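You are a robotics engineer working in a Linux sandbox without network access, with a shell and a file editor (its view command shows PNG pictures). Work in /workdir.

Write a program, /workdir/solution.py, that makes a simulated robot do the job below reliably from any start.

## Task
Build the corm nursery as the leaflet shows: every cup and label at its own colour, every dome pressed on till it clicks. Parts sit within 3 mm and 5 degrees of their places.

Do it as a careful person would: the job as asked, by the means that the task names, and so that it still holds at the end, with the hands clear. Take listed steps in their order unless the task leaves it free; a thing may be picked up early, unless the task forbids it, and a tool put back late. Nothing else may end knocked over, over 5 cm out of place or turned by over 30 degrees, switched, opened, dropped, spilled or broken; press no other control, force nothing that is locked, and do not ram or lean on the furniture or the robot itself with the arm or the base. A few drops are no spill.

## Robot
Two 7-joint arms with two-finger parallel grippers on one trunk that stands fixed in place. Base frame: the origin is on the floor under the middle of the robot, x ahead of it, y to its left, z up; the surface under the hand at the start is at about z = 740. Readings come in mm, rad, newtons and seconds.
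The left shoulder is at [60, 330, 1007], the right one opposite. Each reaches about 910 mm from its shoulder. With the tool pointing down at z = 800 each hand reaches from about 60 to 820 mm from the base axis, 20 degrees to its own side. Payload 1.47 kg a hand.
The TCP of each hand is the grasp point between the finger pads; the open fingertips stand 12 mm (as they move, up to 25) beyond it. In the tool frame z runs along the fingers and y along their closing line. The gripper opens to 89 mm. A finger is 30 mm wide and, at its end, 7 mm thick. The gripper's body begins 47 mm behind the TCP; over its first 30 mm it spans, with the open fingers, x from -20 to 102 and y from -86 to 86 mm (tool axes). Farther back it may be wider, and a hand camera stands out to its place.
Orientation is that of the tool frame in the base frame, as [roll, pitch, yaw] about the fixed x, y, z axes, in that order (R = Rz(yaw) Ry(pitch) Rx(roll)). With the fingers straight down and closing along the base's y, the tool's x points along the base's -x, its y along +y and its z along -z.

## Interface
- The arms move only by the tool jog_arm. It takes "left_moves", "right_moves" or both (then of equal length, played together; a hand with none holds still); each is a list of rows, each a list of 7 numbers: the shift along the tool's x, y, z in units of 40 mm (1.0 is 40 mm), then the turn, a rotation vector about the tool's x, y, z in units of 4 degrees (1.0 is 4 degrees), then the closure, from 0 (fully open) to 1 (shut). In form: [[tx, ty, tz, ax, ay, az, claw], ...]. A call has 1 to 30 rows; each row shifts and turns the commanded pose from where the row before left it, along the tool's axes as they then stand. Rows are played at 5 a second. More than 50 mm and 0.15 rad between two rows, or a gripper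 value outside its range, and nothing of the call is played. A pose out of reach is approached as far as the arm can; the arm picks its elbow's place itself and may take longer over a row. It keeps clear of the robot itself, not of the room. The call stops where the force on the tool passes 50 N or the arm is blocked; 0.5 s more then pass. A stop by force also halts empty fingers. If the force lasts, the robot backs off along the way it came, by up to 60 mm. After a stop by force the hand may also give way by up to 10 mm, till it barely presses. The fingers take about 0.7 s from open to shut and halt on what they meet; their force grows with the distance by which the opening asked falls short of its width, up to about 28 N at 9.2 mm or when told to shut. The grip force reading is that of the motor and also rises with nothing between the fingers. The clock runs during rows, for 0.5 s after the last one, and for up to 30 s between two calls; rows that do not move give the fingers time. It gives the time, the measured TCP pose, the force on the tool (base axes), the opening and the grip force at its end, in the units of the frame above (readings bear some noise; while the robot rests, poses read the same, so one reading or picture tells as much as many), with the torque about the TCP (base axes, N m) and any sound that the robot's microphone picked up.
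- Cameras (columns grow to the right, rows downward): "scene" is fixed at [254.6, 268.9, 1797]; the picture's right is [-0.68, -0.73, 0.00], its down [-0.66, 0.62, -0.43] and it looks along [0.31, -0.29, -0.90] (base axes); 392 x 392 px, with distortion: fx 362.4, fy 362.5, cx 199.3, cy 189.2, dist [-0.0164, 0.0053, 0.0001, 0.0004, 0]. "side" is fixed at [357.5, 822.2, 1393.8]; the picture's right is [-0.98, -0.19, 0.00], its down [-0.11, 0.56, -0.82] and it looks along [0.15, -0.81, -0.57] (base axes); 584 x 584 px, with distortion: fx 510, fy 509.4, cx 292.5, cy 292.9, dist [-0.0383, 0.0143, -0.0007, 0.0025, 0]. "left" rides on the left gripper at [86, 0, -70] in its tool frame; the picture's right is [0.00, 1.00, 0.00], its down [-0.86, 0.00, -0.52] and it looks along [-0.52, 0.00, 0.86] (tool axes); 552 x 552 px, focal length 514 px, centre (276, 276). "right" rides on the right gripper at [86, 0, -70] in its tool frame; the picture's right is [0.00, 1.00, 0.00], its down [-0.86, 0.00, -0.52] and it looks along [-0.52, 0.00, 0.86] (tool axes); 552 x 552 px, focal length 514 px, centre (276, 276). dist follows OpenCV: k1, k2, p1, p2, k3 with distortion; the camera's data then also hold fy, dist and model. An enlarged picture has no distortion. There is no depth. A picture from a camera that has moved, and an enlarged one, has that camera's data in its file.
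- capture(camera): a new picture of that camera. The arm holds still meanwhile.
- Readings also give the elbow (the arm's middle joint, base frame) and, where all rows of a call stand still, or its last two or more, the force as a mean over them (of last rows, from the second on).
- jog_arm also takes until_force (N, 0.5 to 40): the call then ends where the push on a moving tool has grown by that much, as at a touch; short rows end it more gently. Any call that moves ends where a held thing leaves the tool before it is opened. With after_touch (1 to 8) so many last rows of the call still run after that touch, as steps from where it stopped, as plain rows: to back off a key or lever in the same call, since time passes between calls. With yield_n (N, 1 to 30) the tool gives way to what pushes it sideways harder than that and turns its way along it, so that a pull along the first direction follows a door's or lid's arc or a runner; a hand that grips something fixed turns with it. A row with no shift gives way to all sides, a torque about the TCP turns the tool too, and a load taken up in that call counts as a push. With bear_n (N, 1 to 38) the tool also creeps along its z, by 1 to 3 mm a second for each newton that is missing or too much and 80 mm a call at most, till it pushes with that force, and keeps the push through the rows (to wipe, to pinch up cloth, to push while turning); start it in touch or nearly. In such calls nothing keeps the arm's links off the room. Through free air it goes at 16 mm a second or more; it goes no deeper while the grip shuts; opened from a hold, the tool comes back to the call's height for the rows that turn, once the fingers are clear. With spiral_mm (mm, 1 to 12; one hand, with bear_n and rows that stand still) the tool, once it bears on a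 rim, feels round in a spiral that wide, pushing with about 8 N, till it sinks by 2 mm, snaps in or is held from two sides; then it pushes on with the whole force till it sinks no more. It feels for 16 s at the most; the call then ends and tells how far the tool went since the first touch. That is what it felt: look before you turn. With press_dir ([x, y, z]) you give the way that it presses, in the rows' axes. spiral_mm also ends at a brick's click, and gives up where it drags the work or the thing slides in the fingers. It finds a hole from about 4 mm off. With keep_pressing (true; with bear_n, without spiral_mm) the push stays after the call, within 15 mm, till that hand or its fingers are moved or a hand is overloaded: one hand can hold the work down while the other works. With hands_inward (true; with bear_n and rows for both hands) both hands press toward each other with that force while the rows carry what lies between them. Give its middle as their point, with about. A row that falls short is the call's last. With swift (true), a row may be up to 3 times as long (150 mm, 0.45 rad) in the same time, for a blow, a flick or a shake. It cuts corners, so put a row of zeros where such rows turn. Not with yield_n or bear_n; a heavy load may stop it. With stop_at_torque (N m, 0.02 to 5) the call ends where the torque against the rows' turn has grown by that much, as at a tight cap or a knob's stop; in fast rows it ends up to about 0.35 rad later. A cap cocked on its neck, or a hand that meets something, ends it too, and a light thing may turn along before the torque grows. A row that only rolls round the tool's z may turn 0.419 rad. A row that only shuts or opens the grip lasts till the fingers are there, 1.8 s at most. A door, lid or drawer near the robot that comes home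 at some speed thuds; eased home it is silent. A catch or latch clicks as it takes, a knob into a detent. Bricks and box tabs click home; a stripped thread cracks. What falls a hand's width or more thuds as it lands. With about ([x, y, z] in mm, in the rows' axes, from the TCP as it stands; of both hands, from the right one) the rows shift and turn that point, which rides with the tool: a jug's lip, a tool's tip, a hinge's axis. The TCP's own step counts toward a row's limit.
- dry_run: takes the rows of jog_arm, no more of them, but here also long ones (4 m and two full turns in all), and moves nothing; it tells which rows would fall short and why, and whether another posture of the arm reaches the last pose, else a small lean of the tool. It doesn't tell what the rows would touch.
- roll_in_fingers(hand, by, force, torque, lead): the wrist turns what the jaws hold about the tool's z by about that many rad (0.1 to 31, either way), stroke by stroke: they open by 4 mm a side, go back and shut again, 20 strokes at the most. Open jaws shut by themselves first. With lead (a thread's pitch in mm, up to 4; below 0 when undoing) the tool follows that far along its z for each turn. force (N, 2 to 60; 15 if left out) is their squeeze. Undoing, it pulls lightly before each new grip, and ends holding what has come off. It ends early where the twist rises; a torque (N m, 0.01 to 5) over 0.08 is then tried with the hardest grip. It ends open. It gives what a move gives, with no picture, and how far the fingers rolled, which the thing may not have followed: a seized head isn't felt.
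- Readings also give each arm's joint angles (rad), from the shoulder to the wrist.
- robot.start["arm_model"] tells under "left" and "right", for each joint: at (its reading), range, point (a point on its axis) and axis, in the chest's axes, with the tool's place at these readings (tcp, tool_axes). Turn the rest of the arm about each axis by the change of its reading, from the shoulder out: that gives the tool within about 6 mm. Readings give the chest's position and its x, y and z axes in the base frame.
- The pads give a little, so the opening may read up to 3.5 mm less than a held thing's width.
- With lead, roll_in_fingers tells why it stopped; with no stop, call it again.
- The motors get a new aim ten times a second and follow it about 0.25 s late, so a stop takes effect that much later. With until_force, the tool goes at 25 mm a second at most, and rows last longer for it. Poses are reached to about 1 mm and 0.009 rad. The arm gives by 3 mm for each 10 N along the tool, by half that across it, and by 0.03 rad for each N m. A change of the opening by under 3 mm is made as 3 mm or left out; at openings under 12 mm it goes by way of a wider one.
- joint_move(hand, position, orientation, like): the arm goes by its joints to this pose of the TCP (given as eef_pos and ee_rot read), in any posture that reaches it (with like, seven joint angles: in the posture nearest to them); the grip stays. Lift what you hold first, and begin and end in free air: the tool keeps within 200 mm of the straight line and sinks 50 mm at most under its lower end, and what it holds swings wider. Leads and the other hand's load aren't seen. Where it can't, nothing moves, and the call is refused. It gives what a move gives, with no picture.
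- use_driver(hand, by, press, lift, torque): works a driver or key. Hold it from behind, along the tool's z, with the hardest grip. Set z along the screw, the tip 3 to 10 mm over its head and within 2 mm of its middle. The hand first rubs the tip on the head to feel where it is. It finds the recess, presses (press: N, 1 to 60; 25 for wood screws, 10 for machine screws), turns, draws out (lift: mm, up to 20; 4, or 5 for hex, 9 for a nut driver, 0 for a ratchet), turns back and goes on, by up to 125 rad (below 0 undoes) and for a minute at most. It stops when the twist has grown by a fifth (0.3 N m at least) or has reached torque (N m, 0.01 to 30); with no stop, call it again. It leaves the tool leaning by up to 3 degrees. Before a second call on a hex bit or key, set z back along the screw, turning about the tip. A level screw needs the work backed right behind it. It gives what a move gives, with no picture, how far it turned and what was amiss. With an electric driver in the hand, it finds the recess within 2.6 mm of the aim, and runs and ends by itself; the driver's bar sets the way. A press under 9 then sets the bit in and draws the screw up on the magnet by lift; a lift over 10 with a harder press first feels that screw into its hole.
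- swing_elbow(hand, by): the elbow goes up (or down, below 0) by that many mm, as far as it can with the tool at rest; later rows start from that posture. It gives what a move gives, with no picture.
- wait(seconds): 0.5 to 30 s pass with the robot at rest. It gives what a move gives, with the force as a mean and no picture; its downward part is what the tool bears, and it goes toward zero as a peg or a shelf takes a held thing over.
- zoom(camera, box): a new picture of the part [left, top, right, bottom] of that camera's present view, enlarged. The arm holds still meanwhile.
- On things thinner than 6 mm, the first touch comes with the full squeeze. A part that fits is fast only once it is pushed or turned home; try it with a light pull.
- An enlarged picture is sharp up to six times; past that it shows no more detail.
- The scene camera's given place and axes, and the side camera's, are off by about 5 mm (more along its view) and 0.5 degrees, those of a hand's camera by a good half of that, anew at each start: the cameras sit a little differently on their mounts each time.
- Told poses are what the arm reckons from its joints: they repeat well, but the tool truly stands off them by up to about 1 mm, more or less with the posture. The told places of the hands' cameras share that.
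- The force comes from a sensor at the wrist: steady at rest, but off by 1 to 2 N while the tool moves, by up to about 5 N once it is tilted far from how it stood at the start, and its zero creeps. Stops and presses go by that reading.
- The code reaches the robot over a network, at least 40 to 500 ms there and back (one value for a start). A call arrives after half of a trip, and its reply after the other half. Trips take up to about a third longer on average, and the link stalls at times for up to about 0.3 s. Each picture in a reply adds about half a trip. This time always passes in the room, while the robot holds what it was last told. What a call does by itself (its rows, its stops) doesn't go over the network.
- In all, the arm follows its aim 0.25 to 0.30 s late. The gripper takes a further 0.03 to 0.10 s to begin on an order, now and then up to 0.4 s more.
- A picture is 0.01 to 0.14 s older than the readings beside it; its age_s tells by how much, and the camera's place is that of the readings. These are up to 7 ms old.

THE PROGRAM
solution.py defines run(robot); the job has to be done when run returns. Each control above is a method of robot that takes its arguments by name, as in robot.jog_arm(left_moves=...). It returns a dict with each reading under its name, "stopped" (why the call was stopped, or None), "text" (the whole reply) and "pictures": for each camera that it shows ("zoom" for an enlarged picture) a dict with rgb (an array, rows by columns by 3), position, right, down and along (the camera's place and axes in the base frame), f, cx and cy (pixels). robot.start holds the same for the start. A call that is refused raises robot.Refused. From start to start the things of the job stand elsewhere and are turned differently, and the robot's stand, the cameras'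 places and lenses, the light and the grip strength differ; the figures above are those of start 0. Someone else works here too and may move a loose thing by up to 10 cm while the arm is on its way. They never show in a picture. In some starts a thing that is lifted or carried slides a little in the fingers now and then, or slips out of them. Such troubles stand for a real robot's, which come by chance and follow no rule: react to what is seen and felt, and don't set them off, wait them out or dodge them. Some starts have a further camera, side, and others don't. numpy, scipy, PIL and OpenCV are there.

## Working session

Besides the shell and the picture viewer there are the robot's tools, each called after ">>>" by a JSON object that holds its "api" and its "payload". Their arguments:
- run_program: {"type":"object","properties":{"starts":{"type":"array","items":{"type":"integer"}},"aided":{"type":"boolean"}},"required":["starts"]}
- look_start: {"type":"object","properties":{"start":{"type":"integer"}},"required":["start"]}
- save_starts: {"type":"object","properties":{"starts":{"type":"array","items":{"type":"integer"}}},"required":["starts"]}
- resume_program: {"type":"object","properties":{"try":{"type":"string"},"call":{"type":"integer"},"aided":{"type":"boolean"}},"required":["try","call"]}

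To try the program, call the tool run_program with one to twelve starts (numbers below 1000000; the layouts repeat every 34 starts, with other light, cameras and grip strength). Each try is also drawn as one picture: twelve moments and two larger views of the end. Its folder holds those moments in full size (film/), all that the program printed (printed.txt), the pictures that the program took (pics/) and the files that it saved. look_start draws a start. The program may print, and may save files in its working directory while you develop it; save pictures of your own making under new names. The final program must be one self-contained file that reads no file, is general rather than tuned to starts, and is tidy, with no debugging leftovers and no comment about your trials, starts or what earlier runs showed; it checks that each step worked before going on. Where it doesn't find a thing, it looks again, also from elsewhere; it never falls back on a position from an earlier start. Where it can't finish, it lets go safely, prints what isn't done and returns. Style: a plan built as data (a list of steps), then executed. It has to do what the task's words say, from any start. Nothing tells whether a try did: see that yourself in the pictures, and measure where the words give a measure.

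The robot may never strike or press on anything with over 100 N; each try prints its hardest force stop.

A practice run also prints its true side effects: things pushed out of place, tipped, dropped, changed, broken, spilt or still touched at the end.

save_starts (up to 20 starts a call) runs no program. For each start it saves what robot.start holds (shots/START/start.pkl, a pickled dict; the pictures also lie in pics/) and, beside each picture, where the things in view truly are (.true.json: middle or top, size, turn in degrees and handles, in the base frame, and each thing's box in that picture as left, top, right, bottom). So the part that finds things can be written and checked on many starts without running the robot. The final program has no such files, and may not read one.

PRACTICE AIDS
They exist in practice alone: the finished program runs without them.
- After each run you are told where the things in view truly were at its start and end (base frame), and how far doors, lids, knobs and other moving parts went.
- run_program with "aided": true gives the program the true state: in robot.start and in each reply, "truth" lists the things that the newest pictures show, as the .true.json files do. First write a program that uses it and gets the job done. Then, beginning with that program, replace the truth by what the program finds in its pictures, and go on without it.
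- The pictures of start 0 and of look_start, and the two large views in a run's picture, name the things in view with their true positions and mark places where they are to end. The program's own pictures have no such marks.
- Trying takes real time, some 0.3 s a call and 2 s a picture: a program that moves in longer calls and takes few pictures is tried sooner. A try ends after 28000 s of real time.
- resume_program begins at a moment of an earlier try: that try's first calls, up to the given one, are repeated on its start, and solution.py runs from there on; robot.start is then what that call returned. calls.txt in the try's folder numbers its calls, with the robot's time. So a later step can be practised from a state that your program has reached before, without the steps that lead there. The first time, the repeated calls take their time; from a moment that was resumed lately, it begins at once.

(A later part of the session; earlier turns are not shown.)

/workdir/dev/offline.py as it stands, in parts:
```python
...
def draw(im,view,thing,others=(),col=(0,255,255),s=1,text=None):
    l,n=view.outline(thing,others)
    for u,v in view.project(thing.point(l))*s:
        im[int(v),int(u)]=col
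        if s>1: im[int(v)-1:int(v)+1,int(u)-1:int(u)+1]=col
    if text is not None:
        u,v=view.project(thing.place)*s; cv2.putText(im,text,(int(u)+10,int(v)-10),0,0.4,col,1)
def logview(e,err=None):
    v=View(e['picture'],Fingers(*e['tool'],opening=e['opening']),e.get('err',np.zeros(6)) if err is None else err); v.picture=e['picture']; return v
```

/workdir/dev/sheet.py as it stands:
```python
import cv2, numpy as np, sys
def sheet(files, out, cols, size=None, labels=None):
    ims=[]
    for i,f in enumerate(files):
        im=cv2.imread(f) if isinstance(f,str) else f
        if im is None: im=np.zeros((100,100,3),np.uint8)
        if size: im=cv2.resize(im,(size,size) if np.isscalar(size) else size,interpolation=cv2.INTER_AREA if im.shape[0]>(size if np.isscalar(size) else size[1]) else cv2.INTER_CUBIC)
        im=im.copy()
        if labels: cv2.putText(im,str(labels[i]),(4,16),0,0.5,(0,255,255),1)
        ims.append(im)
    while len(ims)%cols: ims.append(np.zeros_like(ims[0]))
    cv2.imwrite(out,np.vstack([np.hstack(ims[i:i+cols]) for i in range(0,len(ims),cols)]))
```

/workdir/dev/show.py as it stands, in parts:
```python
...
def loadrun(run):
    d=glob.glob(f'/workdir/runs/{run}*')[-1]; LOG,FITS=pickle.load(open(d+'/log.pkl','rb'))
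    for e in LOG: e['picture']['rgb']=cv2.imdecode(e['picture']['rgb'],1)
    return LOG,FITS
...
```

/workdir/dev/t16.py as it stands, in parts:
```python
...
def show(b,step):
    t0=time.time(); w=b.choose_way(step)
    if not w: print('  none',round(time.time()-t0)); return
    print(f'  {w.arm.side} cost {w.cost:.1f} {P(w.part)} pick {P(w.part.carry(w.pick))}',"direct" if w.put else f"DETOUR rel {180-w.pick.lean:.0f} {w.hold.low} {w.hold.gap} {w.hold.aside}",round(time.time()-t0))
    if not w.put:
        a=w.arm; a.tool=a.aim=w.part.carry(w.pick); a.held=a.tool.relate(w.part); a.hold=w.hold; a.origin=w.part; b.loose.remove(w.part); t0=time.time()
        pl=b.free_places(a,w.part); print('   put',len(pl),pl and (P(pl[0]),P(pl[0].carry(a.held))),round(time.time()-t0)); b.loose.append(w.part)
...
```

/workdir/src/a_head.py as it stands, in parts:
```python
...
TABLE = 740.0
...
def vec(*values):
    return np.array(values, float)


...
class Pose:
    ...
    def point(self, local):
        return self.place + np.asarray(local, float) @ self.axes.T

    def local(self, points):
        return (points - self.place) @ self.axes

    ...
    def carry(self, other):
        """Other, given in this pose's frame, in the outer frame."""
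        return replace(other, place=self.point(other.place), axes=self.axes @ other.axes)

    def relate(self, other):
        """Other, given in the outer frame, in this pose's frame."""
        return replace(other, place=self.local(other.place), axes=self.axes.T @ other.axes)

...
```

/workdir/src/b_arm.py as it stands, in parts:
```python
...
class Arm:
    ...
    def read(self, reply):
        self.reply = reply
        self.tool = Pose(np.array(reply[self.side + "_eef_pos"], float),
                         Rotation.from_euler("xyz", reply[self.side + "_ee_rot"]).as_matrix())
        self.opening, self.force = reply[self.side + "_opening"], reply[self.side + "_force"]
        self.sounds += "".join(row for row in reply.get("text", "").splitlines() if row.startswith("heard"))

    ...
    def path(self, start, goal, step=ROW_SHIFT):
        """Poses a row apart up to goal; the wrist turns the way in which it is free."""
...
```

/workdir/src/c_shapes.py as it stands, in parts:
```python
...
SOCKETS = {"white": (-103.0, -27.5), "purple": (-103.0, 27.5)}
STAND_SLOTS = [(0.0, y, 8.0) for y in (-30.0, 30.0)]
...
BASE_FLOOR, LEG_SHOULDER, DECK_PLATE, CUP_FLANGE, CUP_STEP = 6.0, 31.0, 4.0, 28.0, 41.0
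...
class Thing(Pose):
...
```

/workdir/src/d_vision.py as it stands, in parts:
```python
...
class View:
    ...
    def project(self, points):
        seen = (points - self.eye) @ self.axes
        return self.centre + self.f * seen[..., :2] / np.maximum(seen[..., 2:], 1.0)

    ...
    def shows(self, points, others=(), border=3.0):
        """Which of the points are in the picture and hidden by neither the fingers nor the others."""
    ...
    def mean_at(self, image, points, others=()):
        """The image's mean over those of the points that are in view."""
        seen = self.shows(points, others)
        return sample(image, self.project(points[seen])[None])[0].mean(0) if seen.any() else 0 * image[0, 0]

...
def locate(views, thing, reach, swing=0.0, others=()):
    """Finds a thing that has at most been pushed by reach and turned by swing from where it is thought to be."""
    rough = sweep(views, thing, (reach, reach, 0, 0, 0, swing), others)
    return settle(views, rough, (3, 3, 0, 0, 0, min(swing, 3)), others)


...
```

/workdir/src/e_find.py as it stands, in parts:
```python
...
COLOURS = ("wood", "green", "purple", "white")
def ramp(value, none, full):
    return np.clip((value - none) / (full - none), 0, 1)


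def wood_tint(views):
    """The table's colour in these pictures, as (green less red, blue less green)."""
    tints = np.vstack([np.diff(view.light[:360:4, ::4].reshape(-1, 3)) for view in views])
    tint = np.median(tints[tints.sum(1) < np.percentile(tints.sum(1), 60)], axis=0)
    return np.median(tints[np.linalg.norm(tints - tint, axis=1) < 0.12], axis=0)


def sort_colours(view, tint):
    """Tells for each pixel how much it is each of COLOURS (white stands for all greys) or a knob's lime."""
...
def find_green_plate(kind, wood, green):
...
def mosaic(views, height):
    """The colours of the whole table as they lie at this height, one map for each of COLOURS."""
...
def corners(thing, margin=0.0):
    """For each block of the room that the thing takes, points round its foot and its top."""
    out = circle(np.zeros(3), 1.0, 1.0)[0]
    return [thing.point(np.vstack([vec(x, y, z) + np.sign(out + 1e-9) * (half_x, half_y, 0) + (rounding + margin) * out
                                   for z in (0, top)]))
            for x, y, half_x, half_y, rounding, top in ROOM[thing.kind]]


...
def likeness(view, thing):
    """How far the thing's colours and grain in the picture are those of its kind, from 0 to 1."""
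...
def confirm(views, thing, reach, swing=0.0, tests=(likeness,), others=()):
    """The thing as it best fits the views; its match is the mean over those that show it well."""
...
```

```bash
cd /workdir && cat src/e_find.py; cat dev/drops.py dev/debug.py dev/ed.py
```

```text
# ---------------------------------------------------------------- finding things on the table

MAP_CORNER, MAP_CELL, MAP_SHAPE = vec(170, -660), 2.0, (400, 660)
WOOD_TINT = vec(-0.26, -0.27)
COLOURS = ("wood", "green", "purple", "white")


def ramp(value, none, full):
    return np.clip((value - none) / (full - none), 0, 1)


def wood_tint(views):
    """The table's colour in these pictures, as (green less red, blue less green)."""
    tints = np.vstack([np.diff(view.light[:360:4, ::4].reshape(-1, 3)) for view in views])
    tint = np.median(tints[tints.sum(1) < np.percentile(tints.sum(1), 60)], axis=0)
    return np.median(tints[np.linalg.norm(tints - tint, axis=1) < 0.12], axis=0)


def sort_colours(view, tint):
    """Tells for each pixel how much it is each of COLOURS (white stands for all greys) or a knob's lime."""
    a, b = np.moveaxis(np.diff(cv2.GaussianBlur(view.light, (0, 0), 0.8)) - tint + WOOD_TINT, -1, 0)
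    green = ramp(a, 0.10, 0.20) * ramp(b, 0.02, -0.04)
    purple = ramp(b, 0.17, 0.29) * ramp(a, -0.02, -0.10)
    wood = ramp(a + b, -0.22, -0.34) * ramp(a, 0.0, -0.08)
    view.shades = np.dstack([wood, green, purple, np.clip(1 - wood - green - purple, 0, 1)]).astype(np.float32)
    view.lime = ramp(a - b, 0.5, 0.9) * green
    view.bright = view.grey - np.average(view.grey, weights=wood + 1e-3)


def map_points(height):
    rows, columns = np.indices(MAP_SHAPE)
    return np.dstack([MAP_CORNER[0] + MAP_CELL * rows, MAP_CORNER[1] + MAP_CELL * columns, np.full(MAP_SHAPE, height)])


def flatten(view, image, height):
    """The image laid onto the table's map at this height, and how far it shows each cell."""
    to_camera = view.axes.T @ np.array([(0, MAP_CELL, 0), (MAP_CELL, 0, 0), vec(*MAP_CORNER, height) - view.eye]).T
    lens = np.array([[view.f, 0, view.centre[0] - 0.5], [0, view.f, view.centre[1] - 0.5], [0, 0, 1]])
    return [cv2.warpPerspective(layer.astype(np.float32), lens @ to_camera, MAP_SHAPE[::-1],
                                flags=cv2.INTER_LINEAR | cv2.WARP_INVERSE_MAP) for layer in (image, view.free)]


def stencil(reach, yaw=0.0):
    """The x and y of the map's cells round a thing turned by yaw, in the thing's frame."""
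    steps = np.arange(-int(reach / MAP_CELL), int(reach / MAP_CELL) + 1) * MAP_CELL
    x, y = np.meshgrid(steps, steps, indexing="ij")
    c, s = np.cos(np.radians(yaw)), np.sin(np.radians(yaw))
    return c * x + s * y, c * y - s * x


def mean_under(image, mask):
    return cv2.filter2D(image, -1, (mask / mask.sum()).astype(np.float32), borderType=cv2.BORDER_CONSTANT)


def ring_mean(image, inner, outer):
    radius = np.hypot(*stencil(outer))
    return mean_under(image, (radius >= inner) & (radius <= outer))


def summits(score, least, spacing):
    """The x and y of the score's peaks, best first."""
    size = 2 * int(spacing / MAP_CELL) + 1
    score = cv2.GaussianBlur(score, (0, 0), 0.7)
    cells = np.argwhere((score >= cv2.dilate(score, np.ones((size, size)))) & (score > least))
    return [MAP_CORNER + MAP_CELL * cell for cell in sorted(cells, key=lambda c: -score[tuple(c)])[:14]]


def best_pose(kind, score_at, yaws):
    """The thing at the place and yaw where score_at(yaw) peaks."""
    best = None
    for yaw in yaws:
        score = score_at(yaw)
        cell = np.unravel_index(np.argmax(score), MAP_SHAPE)
        if best is None or score[cell] > best.match:
            place = vec(*(MAP_CORNER + MAP_CELL * vec(*cell)), TABLE)
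            best = Thing(place, turn(UP, yaw), kind, match=float(score[cell]))
    return best


def find_green_plate(kind, wood, green):
    _, _, half_x, half_y, _, _ = ROOM[kind][0]

    def score_at(yaw):
        x, y = stencil(np.hypot(half_x, half_y) + 16, yaw)
        outside = np.maximum(np.abs(x) - half_x, np.abs(y) - half_y)
        return mean_under(green, outside < 0) + mean_under(wood - green, (outside > 4) & (outside < 14)) - 1
    return best_pose(kind, score_at, np.arange(0, 180, 4))


def find_deck(wood, purple, grey):
    def score_at(yaw):
        x, y = stencil(150, yaw)
        near = {colour: np.min([np.hypot(x - a, y - b) for a, b in row], 0) for colour, row in RINGS.items()}
        plate = (np.abs(x) < 130) & (np.abs(y) < 64) & (near["white"] > 23) & (near["purple"] > 30)
        return (mean_under(purple, np.abs(near["purple"] - 25) < 3) + mean_under(grey, plate)
                - mean_under(grey, near["white"] < 16)) / 2
    return best_pose("deck", score_at, np.arange(0, 360, 4))


def round_candidates(view):
    """Places in one picture where a cup, a dome or a leg may stand."""
    flat, seen = flatten(view, view.shades, TABLE + 46)
    wood, _, purple, grey = np.moveaxis(flat * seen[..., None], -1, 0).copy()
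    filled = ring_mean(seen - wood, 6, 17)
    for colour, rim in (("purple", purple), ("white", grey)):
        score = ring_mean(rim, 20, 24) + filled - 1 - 0.5 * ring_mean(rim, 29, 33)
        yield from (Thing(vec(*at, TABLE), kind="cup", colour=colour) for at in summits(score, 0.5, 20))
    flat, seen = flatten(view, view.shades[..., 1].copy(), TABLE + 51)
    score = ring_mean(flat * seen, 0, 7) - 2 * ring_mean(flat * seen, 14, 20)
    yield from (Thing(vec(*at, TABLE), kind="dome") for at in summits(score, 0.4, 15))
    flat, seen = flatten(view, np.dstack([view.grey, view.shades[..., 0]]), TABLE + 17)
    light, wood = np.moveaxis(flat, -1, 0).copy()
    around = ring_mean(light * seen, 16, 22) / (ring_mean(seen, 16, 22) + 1e-3)
    score = (around - ring_mean(light, 0, 6)) * ring_mean(1 - wood, 0, 6) * (ring_mean(seen, 0, 8) > 0.99)
    score *= ring_mean(wood * seen + 1 - seen, 16, 26) > 0.35
    yield from (Thing(vec(*at, TABLE), kind="leg") for at in summits(score, 0.12, 12))



def mosaic(views, height):
    """The colours of the whole table as they lie at this height, one map for each of COLOURS."""
    total, count = np.zeros(MAP_SHAPE + (4,), np.float32), np.zeros(MAP_SHAPE, np.float32)
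    for view in views:
        flat, seen = flatten(view, view.shades, height)
        total += flat * seen[..., None]
        count += seen
    return np.moveaxis(total / np.maximum(count, 1)[..., None], -1, 0).copy()


def corners(thing, margin=0.0):
    """For each block of the room that the thing takes, points round its foot and its top."""
    out = circle(np.zeros(3), 1.0, 1.0)[0]
    return [thing.point(np.vstack([vec(x, y, z) + np.sign(out + 1e-9) * (half_x, half_y, 0) + (rounding + margin) * out
                                   for z in (0, top)]))
            for x, y, half_x, half_y, rounding, top in ROOM[thing.kind]]


def band(thing, inner, outer, height):
    """Points in a flat ring round the thing's axis."""
    return thing.point(np.vstack([circle(UP * height, radius, 2.0)[0] for radius in np.linspace(inner, outer, 4)]))


def likeness(view, thing):
    """How far the thing's colours and grain in the picture are those of its kind, from 0 to 1."""
    grain = np.abs(view.grey - cv2.GaussianBlur(view.grey, (0, 0), 2.5 * view.pixels_per_mm(thing.place)))
    if thing.kind == "cup":
        rim = view.mean_at(view.shades, band(thing, 21, 24, 43))[COLOURS.index(thing.colour)]
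        return ramp(rim, 0.3, 0.7) * ramp(view.mean_at(grain, band(thing, 6, 16, 45)), 0.055, 0.095)
    if thing.kind == "dome":
        knob = band(thing, 1, 5.5, 55)
        return ramp(view.mean_at(view.shades, knob)[1], 0.4, 0.8) * ramp(view.mean_at(grain, knob), 0.09, 0.045)
    if thing.kind == "leg":
        body = np.vstack([band(thing, 1, 6, height) for height in (8, 18, 28)])
        darkness = view.mean_at(view.grey, band(thing, 13, 22, 0), [thing]) - view.mean_at(view.grey, body)
        return ramp(darkness, 0.1, 0.35) * ramp(view.mean_at(view.shades, body)[3], 0.5, 0.85)
    if thing.kind == "label":
        edge = thing.point(line(vec(-21, 0, 77), vec(21, 0, 77), 2.0)[0])
        return ramp(view.mean_at(view.shades, edge)[COLOURS.index(thing.colour)], 0.2, 0.6)
    return 1.0


def stands_free(view, thing):
    """How far a round thing has bare table round it, from 0 to 1."""
    radius = ROOM[thing.kind][0][4]
    return ramp(view.mean_at(view.shades, band(thing, radius + 5, radius + 14, 0), [thing])[0], 0.35, 0.85)


def confirm(views, thing, reach, swing=0.0, tests=(likeness,), others=()):
    """The thing as it best fits the views; its match is the mean over those that show it well."""
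    seen = np.array([view.shows(np.vstack(corners(thing))).mean() for view in views])
    views = [view for view, share in zip(views, seen) if share > 0.85 * seen.max()]
    if not views:
        return replace(thing, match=0.0)
    fits = [locate([view], thing, reach, swing, others) for view in views]
    best = max(fits, key=lambda fit: fit.match)
    marks = [fit.match * np.prod([test(view, fit) for test in tests]) if fit.match > 0.3 and apart(fit, best) < 5 else 0
             for view, fit in zip(views, fits)]
    return replace(best, match=float(np.mean(marks) + max(marks)) / 2)


def apart(thing, other):
    return np.linalg.norm((thing.place - other.place)[:2])


def covers(thing, other, margin):
    """Whether the other stands within the margin round the thing's foot."""
    _, _, half_x, half_y, rounding, _ = ROOM[thing.kind][0]
    return np.linalg.norm(np.maximum(np.abs(thing.local(other.place)[:2]) - (half_x, half_y), 0)) < rounding + margin


def find_round_parts(views, wanted, taken):
    """Up to as many of each (kind, colour) as are wanted, standing on the table beside the taken things."""
    tried = []
    for guess in (guess for view in views for guess in round_candidates(view)):
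        known = any(old.sort == guess.sort and apart(old, guess) < 6 for old in tried)
        if wanted[guess.sort] and not known and not any(covers(thing, guess, 3) for thing in taken):
            tried.append(guess)
    found = []
    fits = [confirm(views, guess, 5, tests=(likeness, stands_free)) for guess in tried]
    for fit in sorted(fits, key=lambda fit: -fit.match - 0.3 * (fit.kind == "cup" and fit.match > 0.5)):
        alike = sum(old.sort == fit.sort for old in found)
        crowded = any(covers(old, fit, ROOM[fit.kind][0][4] - 5) for old in found)
        if fit.match > 0.45 and alike < wanted[fit.sort] and not crowded:
            found.append(fit)
    return found


def find_labels(views, stand, colours_wanted):
    found = []
    for colour in colours_wanted:
        slots = [stand.carry(Thing(vec(*slot), kind="label", colour=colour)) for slot in STAND_SLOTS]
        found.append(max((confirm(views, slot, 2, 2) for slot in slots), key=lambda fit: fit.match))
    return [label for label in found if label.match > 0.3]


def strange_pixels(view, things):
    """Where the picture shows neither the table nor one of the things."""
    known = view.cover(points for thing in things for points in corners(thing, 5.0))
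    return (view.shades[..., 0] < 0.5) * (1 - known)


def find_backdrop(view, things):
    """Where the picture shows something that is too big to be a part."""
    _, labels, boxes, _ = cv2.connectedComponentsWithStats(strange_pixels(view, things).astype(np.uint8))
    big = np.r_[False, boxes[1:, 2:4].max(1) > 110]
    return cv2.dilate(big[labels].astype(np.float32), np.ones((9, 9)))


def find_clutter(views, things):
    """The map's cells where something else than the known things hides the table."""
    strange, bare = np.zeros(MAP_SHAPE, bool), np.zeros(MAP_SHAPE, bool)
    for view in views:
        flat, seen = flatten(view, np.dstack([view.shades[..., 0], strange_pixels(view, things)]), TABLE)
        bare |= (seen > 0.99) & (flat[..., 0] > 0.5)
        strange |= (seen > 0.99) & (flat[..., 1] > 0.5)
    return cv2.morphologyEx((strange & ~bare).astype(np.uint8), cv2.MORPH_OPEN, np.ones((4, 4), np.uint8))


# ---------------------------------------------------------------- finding a part that has fallen

# The patch of colour by which a part is told: its height over the part's foot, its radius, and how low it can lie.
PATCH = {"leg": (17, 7, 7), "cup": (26, 20, 22), "dome": (49, 7, 8), "label": (60, 16, 2), "deck": (4, 40, 4)}


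def look_alikes(things, kind, colour):
    """Clouds of points round whatever else shows the colour of this part's patch."""
    for thing in things:
        if kind == "dome":
            yield from [np.vstack([band(thing, 11, 11, height) for height in (41, 57)])] * (thing.kind == "dome")
        elif thing.kind == "deck" and colour:
            for x, y in RINGS[colour]:
                rims = [circle(vec(x, y, DECK_PLATE), radius, radius / 3)[0] for radius in (20, 30)]
                yield from thing.point(np.stack([*rims, *np.roll(rims, 1, axis=1)], 1))
            yield corners(thing, 3.0)[2 + list(SOCKETS).index(colour)]
        elif thing.kind not in ("base", "deck") and (colour != "purple" or thing.colour == colour):
            yield from corners(thing, 3.0)


def patch_evidence(view, things, kind, colour):
    """For each pixel, how much it has the colour of the part's patch, and whether it can tell at all."""
    if kind == "dome":
        shown = view.lime
    elif colour == "purple":
        shown = view.shades[..., 2]
    elif colour == "white":
        on_deck = view.cover(corners(thing, 3.0)[0] for thing in things if thing.kind == "deck")
        shown = view.shades[..., 3] * ramp(view.bright - 0.45 * on_deck, -0.15, 0.15)
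    else:
        shown = view.shades[..., 3] * ramp(view.bright, -0.1, -0.35)
    told = 1 - view.cover(look_alikes(things, kind, colour))
    return np.dstack([shown * told, told])


def find_patches(views, evidence, kind, floor, ceiling):
    """Marks and places in space, between the floor's and the ceiling's heights, where the views agree on the part's colour."""
    _, radius, lowest = PATCH[kind]
    best, heights = np.zeros(MAP_SHAPE, np.float32), np.zeros(MAP_SHAPE)
    for height in TABLE + np.arange(lowest, 160, 3):
        flats = [flatten(view, layer, height) for view, layer in zip(views, evidence)]
        total = sum(flat * seen[..., None] for flat, seen in flats)
        shown, told = np.moveaxis(cv2.GaussianBlur(total, (0, 0), 0.6 * radius / MAP_CELL), -1, 0)
        score = (shown / (told + 0.6) - 3e-4 * (height - floor)) * (floor + lowest <= height) * (height < ceiling)
        heights[score > best], best = height, np.maximum(best, score)
    cells = [(at, tuple(np.round((at - MAP_CORNER) / MAP_CELL).astype(int))) for at in summits(best, 0.12, 24)]
    return [(float(best[cell]), vec(*at, heights[cell])) for at, cell in cells]


def attitudes(kind):
    """Ways in which a part may lie, some 15 degrees apart."""
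    if kind == "label":
        return [turn(UP, yaw) @ turn((1, 0, 0), roll) for yaw in range(0, 360, 15) for roll in (0, 30, 60, 75, 90, 110)]
    return [turn(UP, yaw) @ turn((0, 1, 0), lean) for lean in range(0, 121 if kind == "leg" else 181, 15)
            for yaw in np.linspace(0, 360, max(1, round(24 * np.sin(np.radians(lean)))), endpoint=False)]


def refit(views, thing, others, reach):
    """Fits the thing in all its freedoms, from a pose that is good to about the reach."""
    round_part = thing.kind not in ("label", "deck")
    swing = reach * (0.7 if thing.kind == "deck" else 2.0)
    for freedoms in (sweep, settle, settle):
        thing = freedoms(views, thing, (reach, reach, reach, swing, swing, swing * (not round_part)), others,
                         thing.axes, thing.point((0, 0, PATCH[thing.kind][0])))
    if round_part and thing.lean > 0.1:
        thing = replace(thing, axes=turn(UP, heading(thing.axes[:, 2])) @ turn((0, 1, 0), thing.lean))
    return thing


def find_pose(views, rough, others):
    """How a part lies, from pictures of it from several sides and the rough place of its patch."""
    if rough.kind == "deck":
        ways = [rough.axes @ turn(UP, yaw) @ turn((0, 1, 0), pitch) @ turn((1, 0, 0), roll)
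                for yaw in (-5, 0, 5) for pitch in range(-21, 22, 7) for roll in range(-36, 37, 9)]
    else:
        ways = attitudes(rough.kind)
    guesses = [replace(rough, place=rough.place - axes[:, 2] * PATCH[rough.kind][0], axes=axes) for axes in ways]
    reach, frame = min(PATCH[rough.kind][1] + 3, 20), np.diag([1.0, 1.0, 3.0])
    tried = [sweep(views, guess.moved(UP * max(TABLE - guess.lowest, 0)), (reach, reach, reach / 4, 0, 0, 0), others, frame,
                   step=4.0) for guess in guesses]
    fits = [refit(views, guess, others, 4) for guess in sorted(tried, key=lambda guess: -guess.match)[:10]]
    best = max((fit for fit in fits if fit.lowest > TABLE - 4), key=lambda fit: fit.match, default=replace(rough, match=0.0))
    return replace(best, axes=turn(UP, best.yaw) if best.lean < 3 else best.axes, stray=True)


# ---- test harness: lets parts fall part of the way to their seats
DROP_CHANCE = {"leg": 0.25, "deck": 0.0, "cup": 0.25, "dome": 0.25, "label": 0.4}
_put, _dropped = Builder.put, set()
def put(self, arm, pose, measure_seat):
    if not hasattr(self, 'rng'): self.rng = np.random.default_rng(int(abs(self.base.place.sum()) * 1e4))
    key = len(self.done)
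    if key not in _dropped and 'set_down' not in STAGE:
        _dropped.add(key)
        if self.rng.random() < DROP_CHANCE[arm.held.kind]:
            share, move = self.rng.uniform(0.0, 1.0), arm.move
            def cut(*goals):
                poses = [arm.aim]
                for goal in goals:
                    poses += poses[-1:] * 2 + arm.path(poses[-1], goal)
                first = 3 + len(arm.path(arm.aim, goals[0]))
                n = min(int(first - 1 + share * (len(poses) - first + 1)), 29)
                rows = []
                for i, (before, p) in enumerate(zip(poses[:n + 1], poses[1:n + 2])):
                    st = before.relate(p)
                    rows.append([*(st.place / 40.0).tolist(), *(np.degrees(Rotation.from_matrix(st.axes).as_rotvec()) / 4.0).tolist(),
                                 arm.claw if i < n - 1 else float(1 - (arm.hold.width + 14) / 89)])
                arm.read(arm.robot.jog_arm(**{arm.side + "_moves": rows[:30]})); arm.aim = arm.tool
                dbg(f'DROP {arm.held.kind} at {P(arm.load)}')
                arm.set_opening(0); arm.move = move; arm.held = None
                raise Trouble('test drop')
            arm.move = cut
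    return _put(self, arm, pose, measure_seat)
Builder.put = put


# ================================================================ development aids
import pickle, time, traceback
np.set_printoptions(precision=2, suppress=True, linewidth=200)
LOG, FITS = [], []
_file = open('dbg.txt', 'w')
def dbg(*a):
    print(*a, file=_file, flush=True)
def P(p): return f'({p.place[0]:.1f} {p.place[1]:.1f} {p.place[2]:.1f} yaw {p.yaw:.1f} lean {p.lean if isinstance(p,Thing) else 180-p.lean:.1f})'
def Q(arm): return '['+' '.join(f'{q:.1f}' for q in arm.reply[arm.side+'_joint angles'])+']'
def look(self):
    r = self.robot.capture(camera=self.side); picture = r['pictures'][self.side]
    v = View(picture, Fingers(self.tool.place, self.tool.axes, opening=self.opening), self.mount_error); v.n = len(LOG)
    h = self.held
    LOG.append(dict(side=self.side, picture=picture, tool=(self.tool.place, self.tool.axes), opening=self.opening, err=self.mount_error,
                    truth=r.get('truth'), held=h and (h.place, h.axes, h.kind, h.colour), stage=STAGE[-1]))
    if STAGE[-1] != 'scan' or v.n % 4 == 0 or self.wound_up: dbg(f'  look {v.n} {self.side} {P(self.tool)} q{Q(self)}')
    return v
Arm.look = look
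STAGE = ['']
_jog = Arm.jog
def jog(self, poses, **o):
    s = _jog(self, poses, **o); r = self.reply
    extra = [l for l in r['text'].split('\n') if l and not l.startswith(('left_', 'right_', 'chest', 't:', 'left joints allow', 'right joints allow', 'truth'))]
    extra = ['touch' if 'changed by as much' in e else e[:220] for e in extra]
    if o or extra or len(poses) == 3 and poses[0] is poses[2] or np.linalg.norm(self.tool.place-self.aim.place) > 4:
        dbg(f"    t{r['t']:.0f} {len(poses)}r {' '.join(f'{k[:4]}{v}' for k,v in o.items() if k!='press_dir')} {P(self.tool)} off {(self.tool.place-poses[-1].place).round(1)} F {r[self.side+'_force']} op {self.opening} {extra or ''}{Q(self) if extra and extra!=['touch'] else ''}")
    return s
Arm.jog = jog
_settle = settle
QUIET = [False]
def note(views, thing, f, others, frame=np.eye(3)):
    sw = np.degrees(Rotation.from_matrix(f.axes @ thing.axes.T).as_rotvec()) @ frame
    dbg(f'    fit v{views[0].n}{"+" if len(views)>1 else ""} {thing.kind} {P(f)} d {((f.place-thing.place)@frame).round(1)} r {sw.round(1)} m {f.match:.2f}')
    for view in views: FITS.append((view.n, f.kind, f.place, f.axes, [(o.kind, o.place, o.axes) for o in others], thing.place, thing.axes))
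def settle(views, thing, play, others=(), frame=np.eye(3), pivot=None):
    f = _settle(views, thing, play, others, frame, pivot)
    if not QUIET[0]: note(views, thing, f, others, frame)
    return f
_find_pose = find_pose
def find_pose(views, rough, others):
    was = QUIET[0]; QUIET[0] = True; t0 = time.process_time()
    f = _find_pose(views, rough, others); QUIET[0] = was
    dbg(f'   pose from {rough.place.round()} {time.process_time()-t0:.0f}s'); note(views, rough, f, others)
    return f
STATES = []
def _wrap(name, quiet=False, after=None, say=True):
    old = getattr(Builder, name)
    def new(self, *a, **k):
        was = QUIET[0]; QUIET[0] = quiet; STAGE.append(name)
        if say: dbg(f'{name} {[x.name if isinstance(x, Step) else x for x in a if isinstance(x, (Step, str))] or ""}')
        if name in ('search', 'choose_way'):
            T = lambda t: (t.place, t.axes, t.kind, t.colour, t.match, t.stray)
            STATES.append((name, len(LOG), [x for x in a if not isinstance(x, Step)], [self.plan.index(s) for s in self.done], T(self.base), T(self.stand), [T(t) for t in self.loose], [v.n for v in self.views]))
        try: r = old(self, *a, **k)
        except Trouble as e:
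            if not getattr(e, 'told', 0): dbg(f'!! {name}: {e}'); e.told = 1
            raise
        finally: QUIET[0] = was; STAGE.pop()
        if after: after(self, r)
        return r
    setattr(Builder, name, new)
_wrap('scan', True)
_wrap('measure_mounts', True, lambda b, r: dbg([a.mount_error for a in b.arms]))
_wrap('take_stock', True, lambda b, r: dbg('; '.join(f'{t.kind}{(t.colour or "")[:1]} {t.place[0]:.0f},{t.place[1]:.0f} {t.match:.2f}' for t in (b.base, b.stand, *b.loose))))
_wrap('choose_way', False, lambda b, w: dbg(f'  {w.arm.side} cost {w.cost:.1f} {P(w.part)} pick {P(w.part.carry(w.pick))} {"direct" if w.put else f"DETOUR rel {180-w.pick.lean:.0f} low {w.hold.low} gap {w.hold.gap} aside {w.hold.aside}"}' if w else '  NO WAY'))
_wrap('hints', False, lambda b, r: dbg('   hints', [(*h.place.round().astype(int).tolist(), round(h.match, 2)) for h in r[:3]]), False)
_wrap('holds', False, lambda b, r: r or dbg('    DOES NOT HOLD'), False)
for _n in ('pick', 'put', 'set_down', 'inspect', 'search', 'empty_hands', 'drag'): _wrap(_n)
_posture = Arm.take_posture
def take_posture(self, pose):
    q, w = Q(self), self.wound_up; ok = _posture(self, pose)
    if w or not ok or self.wound_up or self.reply['stopped']: dbg(f'posture {self.side} {q} -> {Q(self)} {ok} {self.reply["stopped"]}')
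    return ok
Arm.take_posture = take_posture
_run = run
def run(robot):
    try: _run(robot)
    except Exception:
        dbg(traceback.format_exc()); print(traceback.format_exc()[-250:])
    for e in LOG:
        e['picture'] = dict(e['picture']); e['picture']['rgb'] = cv2.imencode('.png', e['picture']['rgb'])[1]
    pickle.dump((LOG, FITS), open('log.pkl', 'wb')); pickle.dump(STATES, open('states.pkl', 'wb'))
def sub(path, old, new):
    s=open(path).read(); assert s.count(old)==1, (path, s.count(old), old[:60]); open(path,'w').write(s.replace(old,new))
def between(path, a, b, new):
    s=open(path).read(); i=s.index(a); j=s.index(b,i) if b else len(s); open(path,'w').write(s[:i]+new+s[j:])
A,B,C,D,E,F,G=[f'/workdir/src/{n}.py' for n in 'a_head b_arm c_shapes d_vision e_find f_room g_job'.split()]
```

```bash
cd /workdir && cat dev/replay.py dev/t17.py dev/show.py; ls runs | tail -30; grep -h "^base" runs/01[5-9]*/dbg.txt | grep -o "label. [0-9,-]* [0-9.]*" | awk '{print $1,$3}' | sort | uniq -c | sort -k3 -n | head -20
```

```text
exec(open('/workdir/dev/show.py').read().split("if __name__")[0])
class R: start=pickle.load(open('/workdir/shots/0/start.pkl','rb'))
def restore(run,name,k=0):
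    LOG,FITS=loadrun(run); d=glob.glob(f'/workdir/runs/{run}*')[-1]
    st=[s for s in pickle.load(open(d+'/states.pkl','rb')) if s[0]==name]
    if k is None: return [(s[1],s[2]) for s in st]
    _,n,args,done,base,stand,loose,vn=st[k][:8]
    b=Builder(R,build_plan()); b.done=[b.plan[i] for i in done]
    T=lambda t:Thing(*t)
    b.base,b.stand,b.loose=T(base),T(stand),[T(t) for t in loose]
    b.tints={a:wood_tint([logview(LOG[i]) for i in vn if LOG[i]['side']==a.side]) for a in b.arms}
    def V(i):
        v=logview(LOG[i]); sort_colours(v,b.tints[b.arms[LOG[i]['side']=='right']]); v.n=i; return v
    b.views=[V(i) for i in vn]; b.V=V; b.n=n; b.args=args; b.LOG=LOG
    b.backdrops=[find_backdrop(V(i),b.things()) for i in range(8)]
    b.clutter=Relief.of_clutter(find_clutter(b.views,b.things()))
    return b
def P(p): return f'({p.place[0]:.1f} {p.place[1]:.1f} {p.place[2]:.1f} yaw {p.yaw:.1f} lean {p.lean if isinstance(p,Thing) else 180-p.lean:.1f})'
exec(open('/workdir/dev/t16.py').read().split("if __name__")[0])
def research(run,k):
    b=restore(run,'search',k); H=b.hints(b.views,b.backdrops,*b.args); views=[b.V(i) for i in range(b.n,b.n+4)]; t0=time.time()
    N=[h for h in b.hints(views,[1-v.free for v in views],*b.args) if apart(h,H[0])<40]
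    print(run,k,b.args,[(h.place.round().tolist(),round(h.match,2)) for h in H[:3]+N[:1]])
    f=find_pose(views,(N or H)[0],b.neighbours(H[0])); print('  ',P(f),round(f.match,2),round(time.time()-t0))
    b.loose.append(f); b.clutter=Relief.of_clutter(find_clutter(b.views,b.things()))
    show(b,next(s for s in b.plan if s not in b.done)); return b,f
if __name__=='__main__':
    for run,sort in (('019_start44',['cup','purple']),('019_start51',['cup','purple']),('019_start45',['label','white'])):
        k=[a for n,a in restore(run,'search',None)].index(sort); b,f=research(run,k)
    a=b.arms[0]; a.tool=a.aim=Pose(vec(443,243,765),tool_axes(-146.5,0))
    for at in ((600,250),(560,300),(700,200)):
      for yaw in range(0,360,60):
        b.loose[-1]=replace(f,place=vec(*at,741.5),axes=turn(UP,yaw)@turn((1,0,0),90)); show(b,next(s for s in b.plan if s not in b.done))
exec(open('/workdir/dev/offline.py').read())
def loadrun(run):
    d=glob.glob(f'/workdir/runs/{run}*')[-1]; LOG,FITS=pickle.load(open(d+'/log.pkl','rb'))
    for e in LOG: e['picture']['rgb']=cv2.imdecode(e['picture']['rgb'],1)
    return LOG,FITS
def overlay(LOG,FITS,n,s=1,plain=False):
    v=logview(LOG[n]); im=cv2.resize(v.picture['rgb'][...,::-1],None,fx=s,fy=s,interpolation=cv2.INTER_CUBIC).copy()
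    if im.mean()<90: im=np.clip(255*(im/255.)**0.75,0,255).astype(np.uint8)
    for k,kind,p,a,oth,p0,a0 in FITS:
        if k==n and not plain:
            try: draw(im,v,Thing(p,a,kind),[Thing(op,oa,ok) for ok,op,oa in oth],s=s)
            except Exception as e: print(e)
    cv2.putText(im,f'{n} {LOG[n]["stage"]}',(4,22),0,0.8,(0,255,255),2)
    return im
if __name__=='__main__' and len(sys.argv)>2:
    LOG,FITS=loadrun(sys.argv[1]); ns=[int(x) for x in sys.argv[2].split(',')]
    cols=int(sys.argv[3]) if len(sys.argv)>3 else 3
    size=int(sys.argv[4]) if len(sys.argv)>4 else 552
    sheet([cv2.resize(overlay(LOG,FITS,n,plain=size<500),(size,size),interpolation=cv2.INTER_AREA) for n in ns],'/workdir/tmp/a.png',cols)
011_start40
011_start59
011_start61
012_start61
013_start35
013_start50
013_start58
013_start60
013_start61
013_start63
014_start8
015_start41
015_start42
015_start8
016_start43
016_start44
016_start45
016_start46
016_start47
016_start48
017_start43
017_start44
017_start45
018_start44
018_start45
018_start49
019_start44
019_start45
019_start49
019_start51
      2 labelp 0.00
      2 labelw 0.00
      2 labelp 0.32
      1 labelp 0.34
      1 labelp 0.35
      1 labelw 0.35
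      1 labelw 0.38
      2 labelp 0.38
      1 labelp 0.41
      1 labelw 0.41
      2 labelw 0.42
      1 labelp 0.43
      2 labelp 0.45
      5 labelp 0.46
      2 labelp 0.47
      2 labelp 0.48
      1 labelp 0.49
      1 labelp 0.50
      2 labelp 0.51
      1 labelp 0.52
```

```bash
cd /workdir && cat dev/offline.py | head -40; ls runs/*/log.pkl | wc -l; ls runs/*/states.pkl | wc -l; du -sh runs; df -h . | tail -1
```

```text
import sys,glob,json,re,pickle,time
sys.path.insert(0,'/workdir/dev')
src=''.join(open(f).read() for f in sorted(glob.glob('/workdir/src/[a-z]_*.py')))
exec(compile(src,'sol','exec'))
from sheet import sheet
np.set_printoptions(precision=2,suppress=True,linewidth=200)
def load(png):
    p={k:(np.array(v) if isinstance(v,list) else v) for k,v in json.load(open(png[:-4]+'.json')).items()}
    p['rgb']=cv2.imread(png)[...,::-1].copy(); return p
def mkview(p,err=np.zeros(6),opening=89.):
    t=Pose(vec(*p['position']),np.array([p['right'],p['down'],p['along']]).T).carry(CAMERA.inverse())
    v=View(p,Fingers(t.place,t.axes,opening=opening),err); v.picture=p; return v
def draw(im,view,thing,others=(),col=(0,255,255),s=1,text=None):
    l,n=view.outline(thing,others)
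    for u,v in view.project(thing.point(l))*s:
        im[int(v),int(u)]=col
        if s>1: im[int(v)-1:int(v)+1,int(u)-1:int(u)+1]=col
    if text is not None:
        u,v=view.project(thing.place)*s; cv2.putText(im,text,(int(u)+10,int(v)-10),0,0.4,col,1)
def logview(e,err=None):
    v=View(e['picture'],Fingers(*e['tool'],opening=e['opening']),e.get('err',np.zeros(6)) if err is None else err); v.picture=e['picture']; return v
26
10
2.0G	runs
/dev/vda        252G  3.5G   78G   5% /
```

```bash
cd /workdir && cat > dev/t18.py <<'EOF'
exec(open('/workdir/dev/show.py').read().split("if __name__")[0])
import os
for d in sorted(glob.glob('/workdir/runs/01[3-9]*')):
    if not os.path.exists(d+'/log.pkl'): continue
    LOG,FITS=loadrun(os.path.basename(d))
    err={e['side']:e['err'] for e in LOG}
    views=[logview(e,err[e['side']]) for e in LOG[:8]]
    for part in (views[:4],views[4:]):
        t=wood_tint(part)
        for v in part: sort_colours(v,t)
    wood, green, purple, grey = mosaic(views, TABLE + BASE_FLOOR)
    stand = confirm(views, find_green_plate("stand", wood, green), 4, 4)
    out=[]
    for colour in SOCKETS:
        slots = [stand.carry(Thing(vec(*slot), kind="label", colour=colour)) for slot in STAND_SLOTS]
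        def face(view, thing):
            s=np.sign(thing.local(view.eye)[1])
            pts=thing.point([(x,1.5*s,z) for x in np.linspace(-18,18,7) for z in (54,60,66,72,76)]+[(x,0,78) for x in np.linspace(-18,18,7)])
            return ramp(view.mean_at(view.shades, pts)[COLOURS.index(thing.colour)], 0.2, 0.6)
        out.append(f"{colour[0]} "+' '.join(f"{confirm(views, s, 2, 2).match:.2f}/{confirm(views, s, 2, 2,tests=()).match:.2f}/{confirm(views, s, 2, 2,tests=(face,)).match:.2f}" for s in slots))
    print(os.path.basename(d),stand.place[:2].round(),f'{stand.match:.2f}',*out)
EOF
python3 dev/t18.py
```

```text
Traceback (most recent call last):
  File "/workdir/dev/t18.py", line 5, in <module>
    LOG,FITS=loadrun(os.path.basename(d))
             ~~~~~~~^^^^^^^^^^^^^^^^^^^^^
  File "<string>", line 3, in loadrun
ValueError: too many values to unpack (expected 2)
```

```bash
cd /workdir && sed -i 's/LOG,FITS=pickle.load(open(d+.\/log.pkl.,.rb.))/LOG,FITS=pickle.load(open(d+"\/log.pkl","rb"))[:2]/' dev/show.py && python3 dev/t18.py
```

```text
Traceback (most recent call last):
  File "/workdir/dev/t18.py", line 5, in <module>
    LOG,FITS=loadrun(os.path.basename(d))
             ~~~~~~~^^^^^^^^^^^^^^^^^^^^^
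  File "<string>", line 4, in loadrun
TypeError: string indices must be integers, not 'str'
```

```bash
cd /workdir && sed -i 's/    LOG,FITS=loadrun(os.path.basename(d))/    try: LOG,FITS=loadrun(os.path.basename(d))\n    except Exception: continue/' dev/t18.py && python3 dev/t18.py
```

```text
014_start8 [453. 412.] 0.90 w 0.00/0.66/0.00 0.97/0.97/0.97 p 0.66/0.66/0.66 0.00/0.97/0.00
015_start41 [627. 420.] 0.85 w 0.00/0.70/0.00 0.73/0.73/0.73 p 0.70/0.70/0.70 0.00/0.73/0.00
015_start42 [447. 408.] 0.80 w 0.00/0.33/0.01 0.98/0.98/0.98 p 0.08/0.33/0.00 0.00/0.98/0.00
015_start8 [452. 411.] 0.90 w 0.00/0.66/0.00 0.97/0.97/0.97 p 0.66/0.66/0.66 0.00/0.97/0.00
016_start43 [436. 374.] 0.85 w 0.00/0.89/0.10 0.65/0.65/0.65 p 0.89/0.89/0.89 0.00/0.65/0.00
016_start44 [659. 340.] 0.83 w 0.00/0.45/0.00 0.77/0.77/0.77 p 0.45/0.45/0.45 0.00/0.77/0.00
016_start45 [516. 419.] 0.81 w 0.00/0.66/0.00 0.66/0.66/0.66 p 0.66/0.66/0.66 0.00/0.66/0.00
016_start46 [496. 399.] 0.86 w 0.00/0.82/0.00 0.65/0.65/0.65 p 0.82/0.82/0.82 0.00/0.65/0.00
016_start47 [580. 299.] 0.86 w 0.00/0.66/0.00 0.76/0.76/0.76 p 0.66/0.66/0.66 0.00/0.76/0.00
016_start48 [521. 458.] 0.87 w 0.00/0.63/0.00 0.90/0.90/0.90 p 0.63/0.63/0.63 0.00/0.90/0.00
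017_start43 [436. 375.] 0.83 w 0.00/0.91/0.17 0.65/0.65/0.65 p 0.91/0.91/0.91 0.00/0.65/0.00
017_start44 [657. 340.] 0.83 w 0.00/0.46/0.00 0.85/0.85/0.85 p 0.46/0.46/0.46 0.00/0.85/0.00
017_start45 [516. 418.] 0.82 w 0.00/0.66/0.00 0.66/0.66/0.66 p 0.66/0.66/0.66 0.00/0.66/0.00
018_start44 [658. 340.] 0.83 w 0.00/0.50/0.00 0.80/0.80/0.80 p 0.50/0.50/0.50 0.00/0.80/0.00
018_start45 [516. 420.] 0.82 w 0.00/0.66/0.00 0.74/0.74/0.74 p 0.66/0.66/0.66 0.00/0.74/0.00
018_start49 [568. 304.] 0.77 w 0.00/0.76/0.00 0.73/0.73/0.73 p 0.76/0.76/0.76 0.00/0.73/0.00
019_start44 [657. 340.] 0.83 w 0.00/0.47/0.00 0.80/0.80/0.80 p 0.47/0.47/0.47 0.00/0.80/0.00
019_start45 [516. 419.] 0.81 w 0.00/0.67/0.00 0.68/0.68/0.68 p 0.67/0.67/0.67 0.00/0.68/0.00
019_start49 [571. 304.] 0.77 w 0.00/0.75/0.00 0.71/0.71/0.71 p 0.75/0.75/0.75 0.00/0.71/0.00
019_start51 [487. 472.] 0.79 w 0.00/0.70/0.00 0.68/0.68/0.68 p 0.70/0.70/0.70 0.00/0.68/0.00
```

```bash
cd /workdir && grep -h "^base" runs/015_start42/dbg.txt | head -3; cat > dev/t19.py <<'EOF'
exec(open('/workdir/dev/show.py').read().split("if __name__")[0])
ims=[]
for run in ('015_start42','019_start44'):
    LOG,FITS=loadrun(run)
    err={e['side']:e['err'] for e in LOG}
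    views=[logview(e,err[e['side']]) for e in LOG[:8]]
    for part in (views[:4],views[4:]):
        t=wood_tint(part)
        for v in part: sort_colours(v,t)
    wood, green, purple, grey = mosaic(views, TABLE + BASE_FLOOR)
    stand = confirm(views, find_green_plate("stand", wood, green), 4, 4)
    s=stand.carry(Thing(vec(*STAND_SLOTS[0]), kind="label", colour='purple'))
    for v in views[:4]:
        seen=v.shows(np.vstack(corners(s))).mean()
        f=locate([v],s,2,2); print(run,round(seen,2),round(f.match,2),likeness(v,f),stand.relate(f).place)
        if seen>0.3:
            u=v.project(s.point((0,0,40))).astype(int); im=cv2.resize(v.picture['rgb'][...,::-1],None,fx=3,fy=3,interpolation=cv2.INTER_CUBIC).copy()
            draw(im,v,f,s=3); im=cv2.copyMakeBorder(im,180,180,180,180,0)
            ims.append(im[u[1]*3:u[1]*3+360,u[0]*3:u[0]*3+360])
sheet(ims,'/workdir/tmp/a.png',4)
EOF
python3 dev/t19.py
```

```text
base 552,1 0.80; stand 447,408 0.80; deck 723,1 0.92; cupp 395,231 0.86; cupw 529,313 0.84; cupw 693,185 0.83; cupw 352,107 0.82; cupp 593,216 0.82; cupp 704,322 0.80; leg 645,-291 0.81; leg 502,-380 0.73; dome 500,-245 0.71; dome 739,-195 0.69; dome 417,-197 0.68; dome 355,-111 0.65; dome 583,-300 0.64; leg 782,-271 0.63; dome 647,-209 0.58; leg 752,-371 0.55; labelw 428,394 0.98
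base 551,0 0.79; stand 452,412 0.90; cupw 693,185 0.82; cupp 396,231 0.82; cupp 594,216 0.80; cupp 704,322 0.79; cupw 253,115 0.75; dome 501,-246 0.74; dome 418,-197 0.70; dome 646,-209 0.65; dome 355,-111 0.64; dome 737,-195 0.64; dome 583,-298 0.59; labelw 428,394 0.97; labelp 476,430 0.70; leg 497,122 0.00; leg 605,121 0.00; leg 497,-120 0.00; leg 605,-121 0.00; deck 551,0 0.00; cupw 515,51 0.00
015_start42 1.0 0.33 0.23536566 [ -1.35 -29.17   8.  ]
015_start42 0.58 0.36 0.0 [  2.97 -29.54   8.  ]
015_start42 0.0 0.0 0.0 [ -0. -30.   8.]
015_start42 0.0 0.0 0.0 [ -0. -30.   8.]
019_start44 0.0 0.0 0.0 [  0. -30.   8.]
019_start44 1.0 0.47 1.0 [ -0.5  -29.19   8.  ]
019_start44 0.0 0.0 0.0 [  0. -30.   8.]
019_start44 0.0 0.0 0.0 [  0. -30.   8.]
```

View /workdir/tmp/a.png

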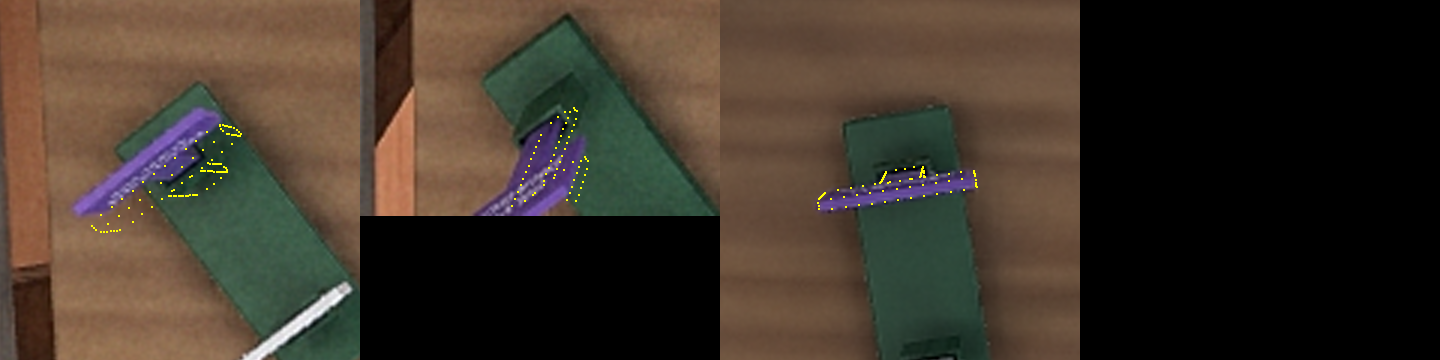

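```bash
cd /workdir && cat > dev/t18.py <<'EOF'
exec(open('/workdir/dev/show.py').read().split("if __name__")[0])
import os
for d in sorted(glob.glob('/workdir/runs/01[3-9]*')):
    if not os.path.exists(d+'/log.pkl'): continue
    try: LOG,FITS=loadrun(os.path.basename(d))
    except Exception: continue
    err={e['side']:e['err'] for e in LOG}
    views=[logview(e,err[e['side']]) for e in LOG[:8]]
    for part in (views[:4],views[4:]):
        t=wood_tint(part)
        for v in part: sort_colours(v,t)
    wood, green, purple, grey = mosaic(views, TABLE + BASE_FLOOR)
    rough=find_green_plate("stand", wood, green)
    stand = confirm(views, rough, 9, 5)
    late=[f for f in FITS if f[1]=='stand']
    out=[]
    for colour in SOCKETS:
        slots = [stand.carry(Thing(vec(*slot), kind="label", colour=colour)) for slot in STAND_SLOTS]
        out.append(f"{colour[0]} "+' '.join(f"{confirm(views, s, 2, 2).match:.2f}/{confirm(views, s, 4, 3).match:.2f}" for s in slots))
    print(os.path.basename(d),(rough.place-stand.place)[:2].round(),(late[0][2]-stand.place)[:2].round(1) if late else '',f'{stand.match:.2f}',*out)
EOF
python3 dev/t18.py; grep -n -B6 "label isn't where" runs/019_start45/dbg.txt | cut -c1-170
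```

```text
014_start8 [ 1. -0.]  0.90 w 0.00/0.00 0.97/0.96 p 0.66/0.66 0.00/0.00
015_start41 [-1.  0.] [-1.4  0.4] 0.85 w 0.00/0.00 0.73/0.73 p 0.70/0.71 0.00/0.00
015_start42 [5. 3.]  0.80 w 0.00/0.00 0.96/0.96 p 0.08/0.69 0.00/0.00
015_start8 [-0. -1.]  0.90 w 0.00/0.00 0.97/0.96 p 0.66/0.66 0.00/0.00
016_start43 [-7. -1.]  0.70 w 0.01/0.11 0.19/0.46 p 0.00/0.00 0.00/0.00
016_start44 [-1.  0.]  0.83 w 0.00/0.00 0.78/0.77 p 0.46/0.46 0.00/0.00
016_start45 [2. 1.]  0.81 w 0.00/0.00 0.66/0.69 p 0.65/0.64 0.00/0.00
016_start46 [ 2. -1.] [1.8 1.3] 0.84 w 0.00/0.00 0.67/0.64 p 0.80/0.81 0.00/0.00
016_start47 [-0. -1.]  0.84 w 0.00/0.00 0.76/0.78 p 0.65/0.66 0.00/0.00
016_start48 [ 1. -0.]  0.87 w 0.00/0.00 0.90/0.91 p 0.62/0.60 0.00/0.00
017_start43 [ 0. -1.] [-0.9  0.8] 0.85 w 0.00/0.00 0.67/0.65 p 0.91/0.91 0.00/0.00
017_start44 [1. 0.]  0.83 w 0.00/0.00 0.85/0.84 p 0.46/0.46 0.00/0.00
017_start45 [ 2. -0.]  0.82 w 0.00/0.00 0.64/0.67 p 0.66/0.65 0.00/0.00
018_start44 [-0. -0.]  0.82 w 0.00/0.00 0.79/0.79 p 0.49/0.48 0.00/0.00
018_start45 [ 2. -2.]  0.82 w 0.00/0.00 0.73/0.74 p 0.67/0.68 0.00/0.00
018_start49 [8. 0.]  0.59 w 0.02/0.00 0.26/0.70 p 0.37/0.68 0.00/0.00
019_start44 [-1.  0.]  0.83 w 0.00/0.00 0.79/0.75 p 0.47/0.45 0.00/0.00
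019_start45 [ 2. -1.] [ 1.2 -0.3] 0.81 w 0.00/0.00 0.71/0.68 p 0.69/0.68 0.00/0.00
019_start49 [-1.  0.]  0.77 w 0.00/0.00 0.72/0.73 p 0.76/0.75 0.00/0.00
019_start51 [ 1. -0.]  0.79 w 0.00/0.00 0.68/0.70 p 0.70/0.69 0.00/0.00
624-choose_way ['white label in its socket']
625-  left cost 3.8 (487.7 416.3 748.0 yaw 95.9 lean 0.0) pick (487.7 416.3 830.5 yaw 95.9 lean 0.0) direct
626-pick 
627-  look 149 left (487.1 416.0 875.4 yaw 95.7 lean 0.1) q[0.5 0.0 -0.7 2.3 0.0 0.8 1.5]
628-    fit v149 stand (517.1 418.7 740.0 yaw 96.5 lean 0.0) d [ 0.5 -0.3 -0. ] r [0.  0.  0.1] m 0.77
629-    fit v149 label (487.8 415.9 748.0 yaw 93.5 lean 0.0) d [-1.  -0.1  0. ] r [ 0.  -0.  -2.4] m 0.28
630:!! pick: the label isn't where it was
```

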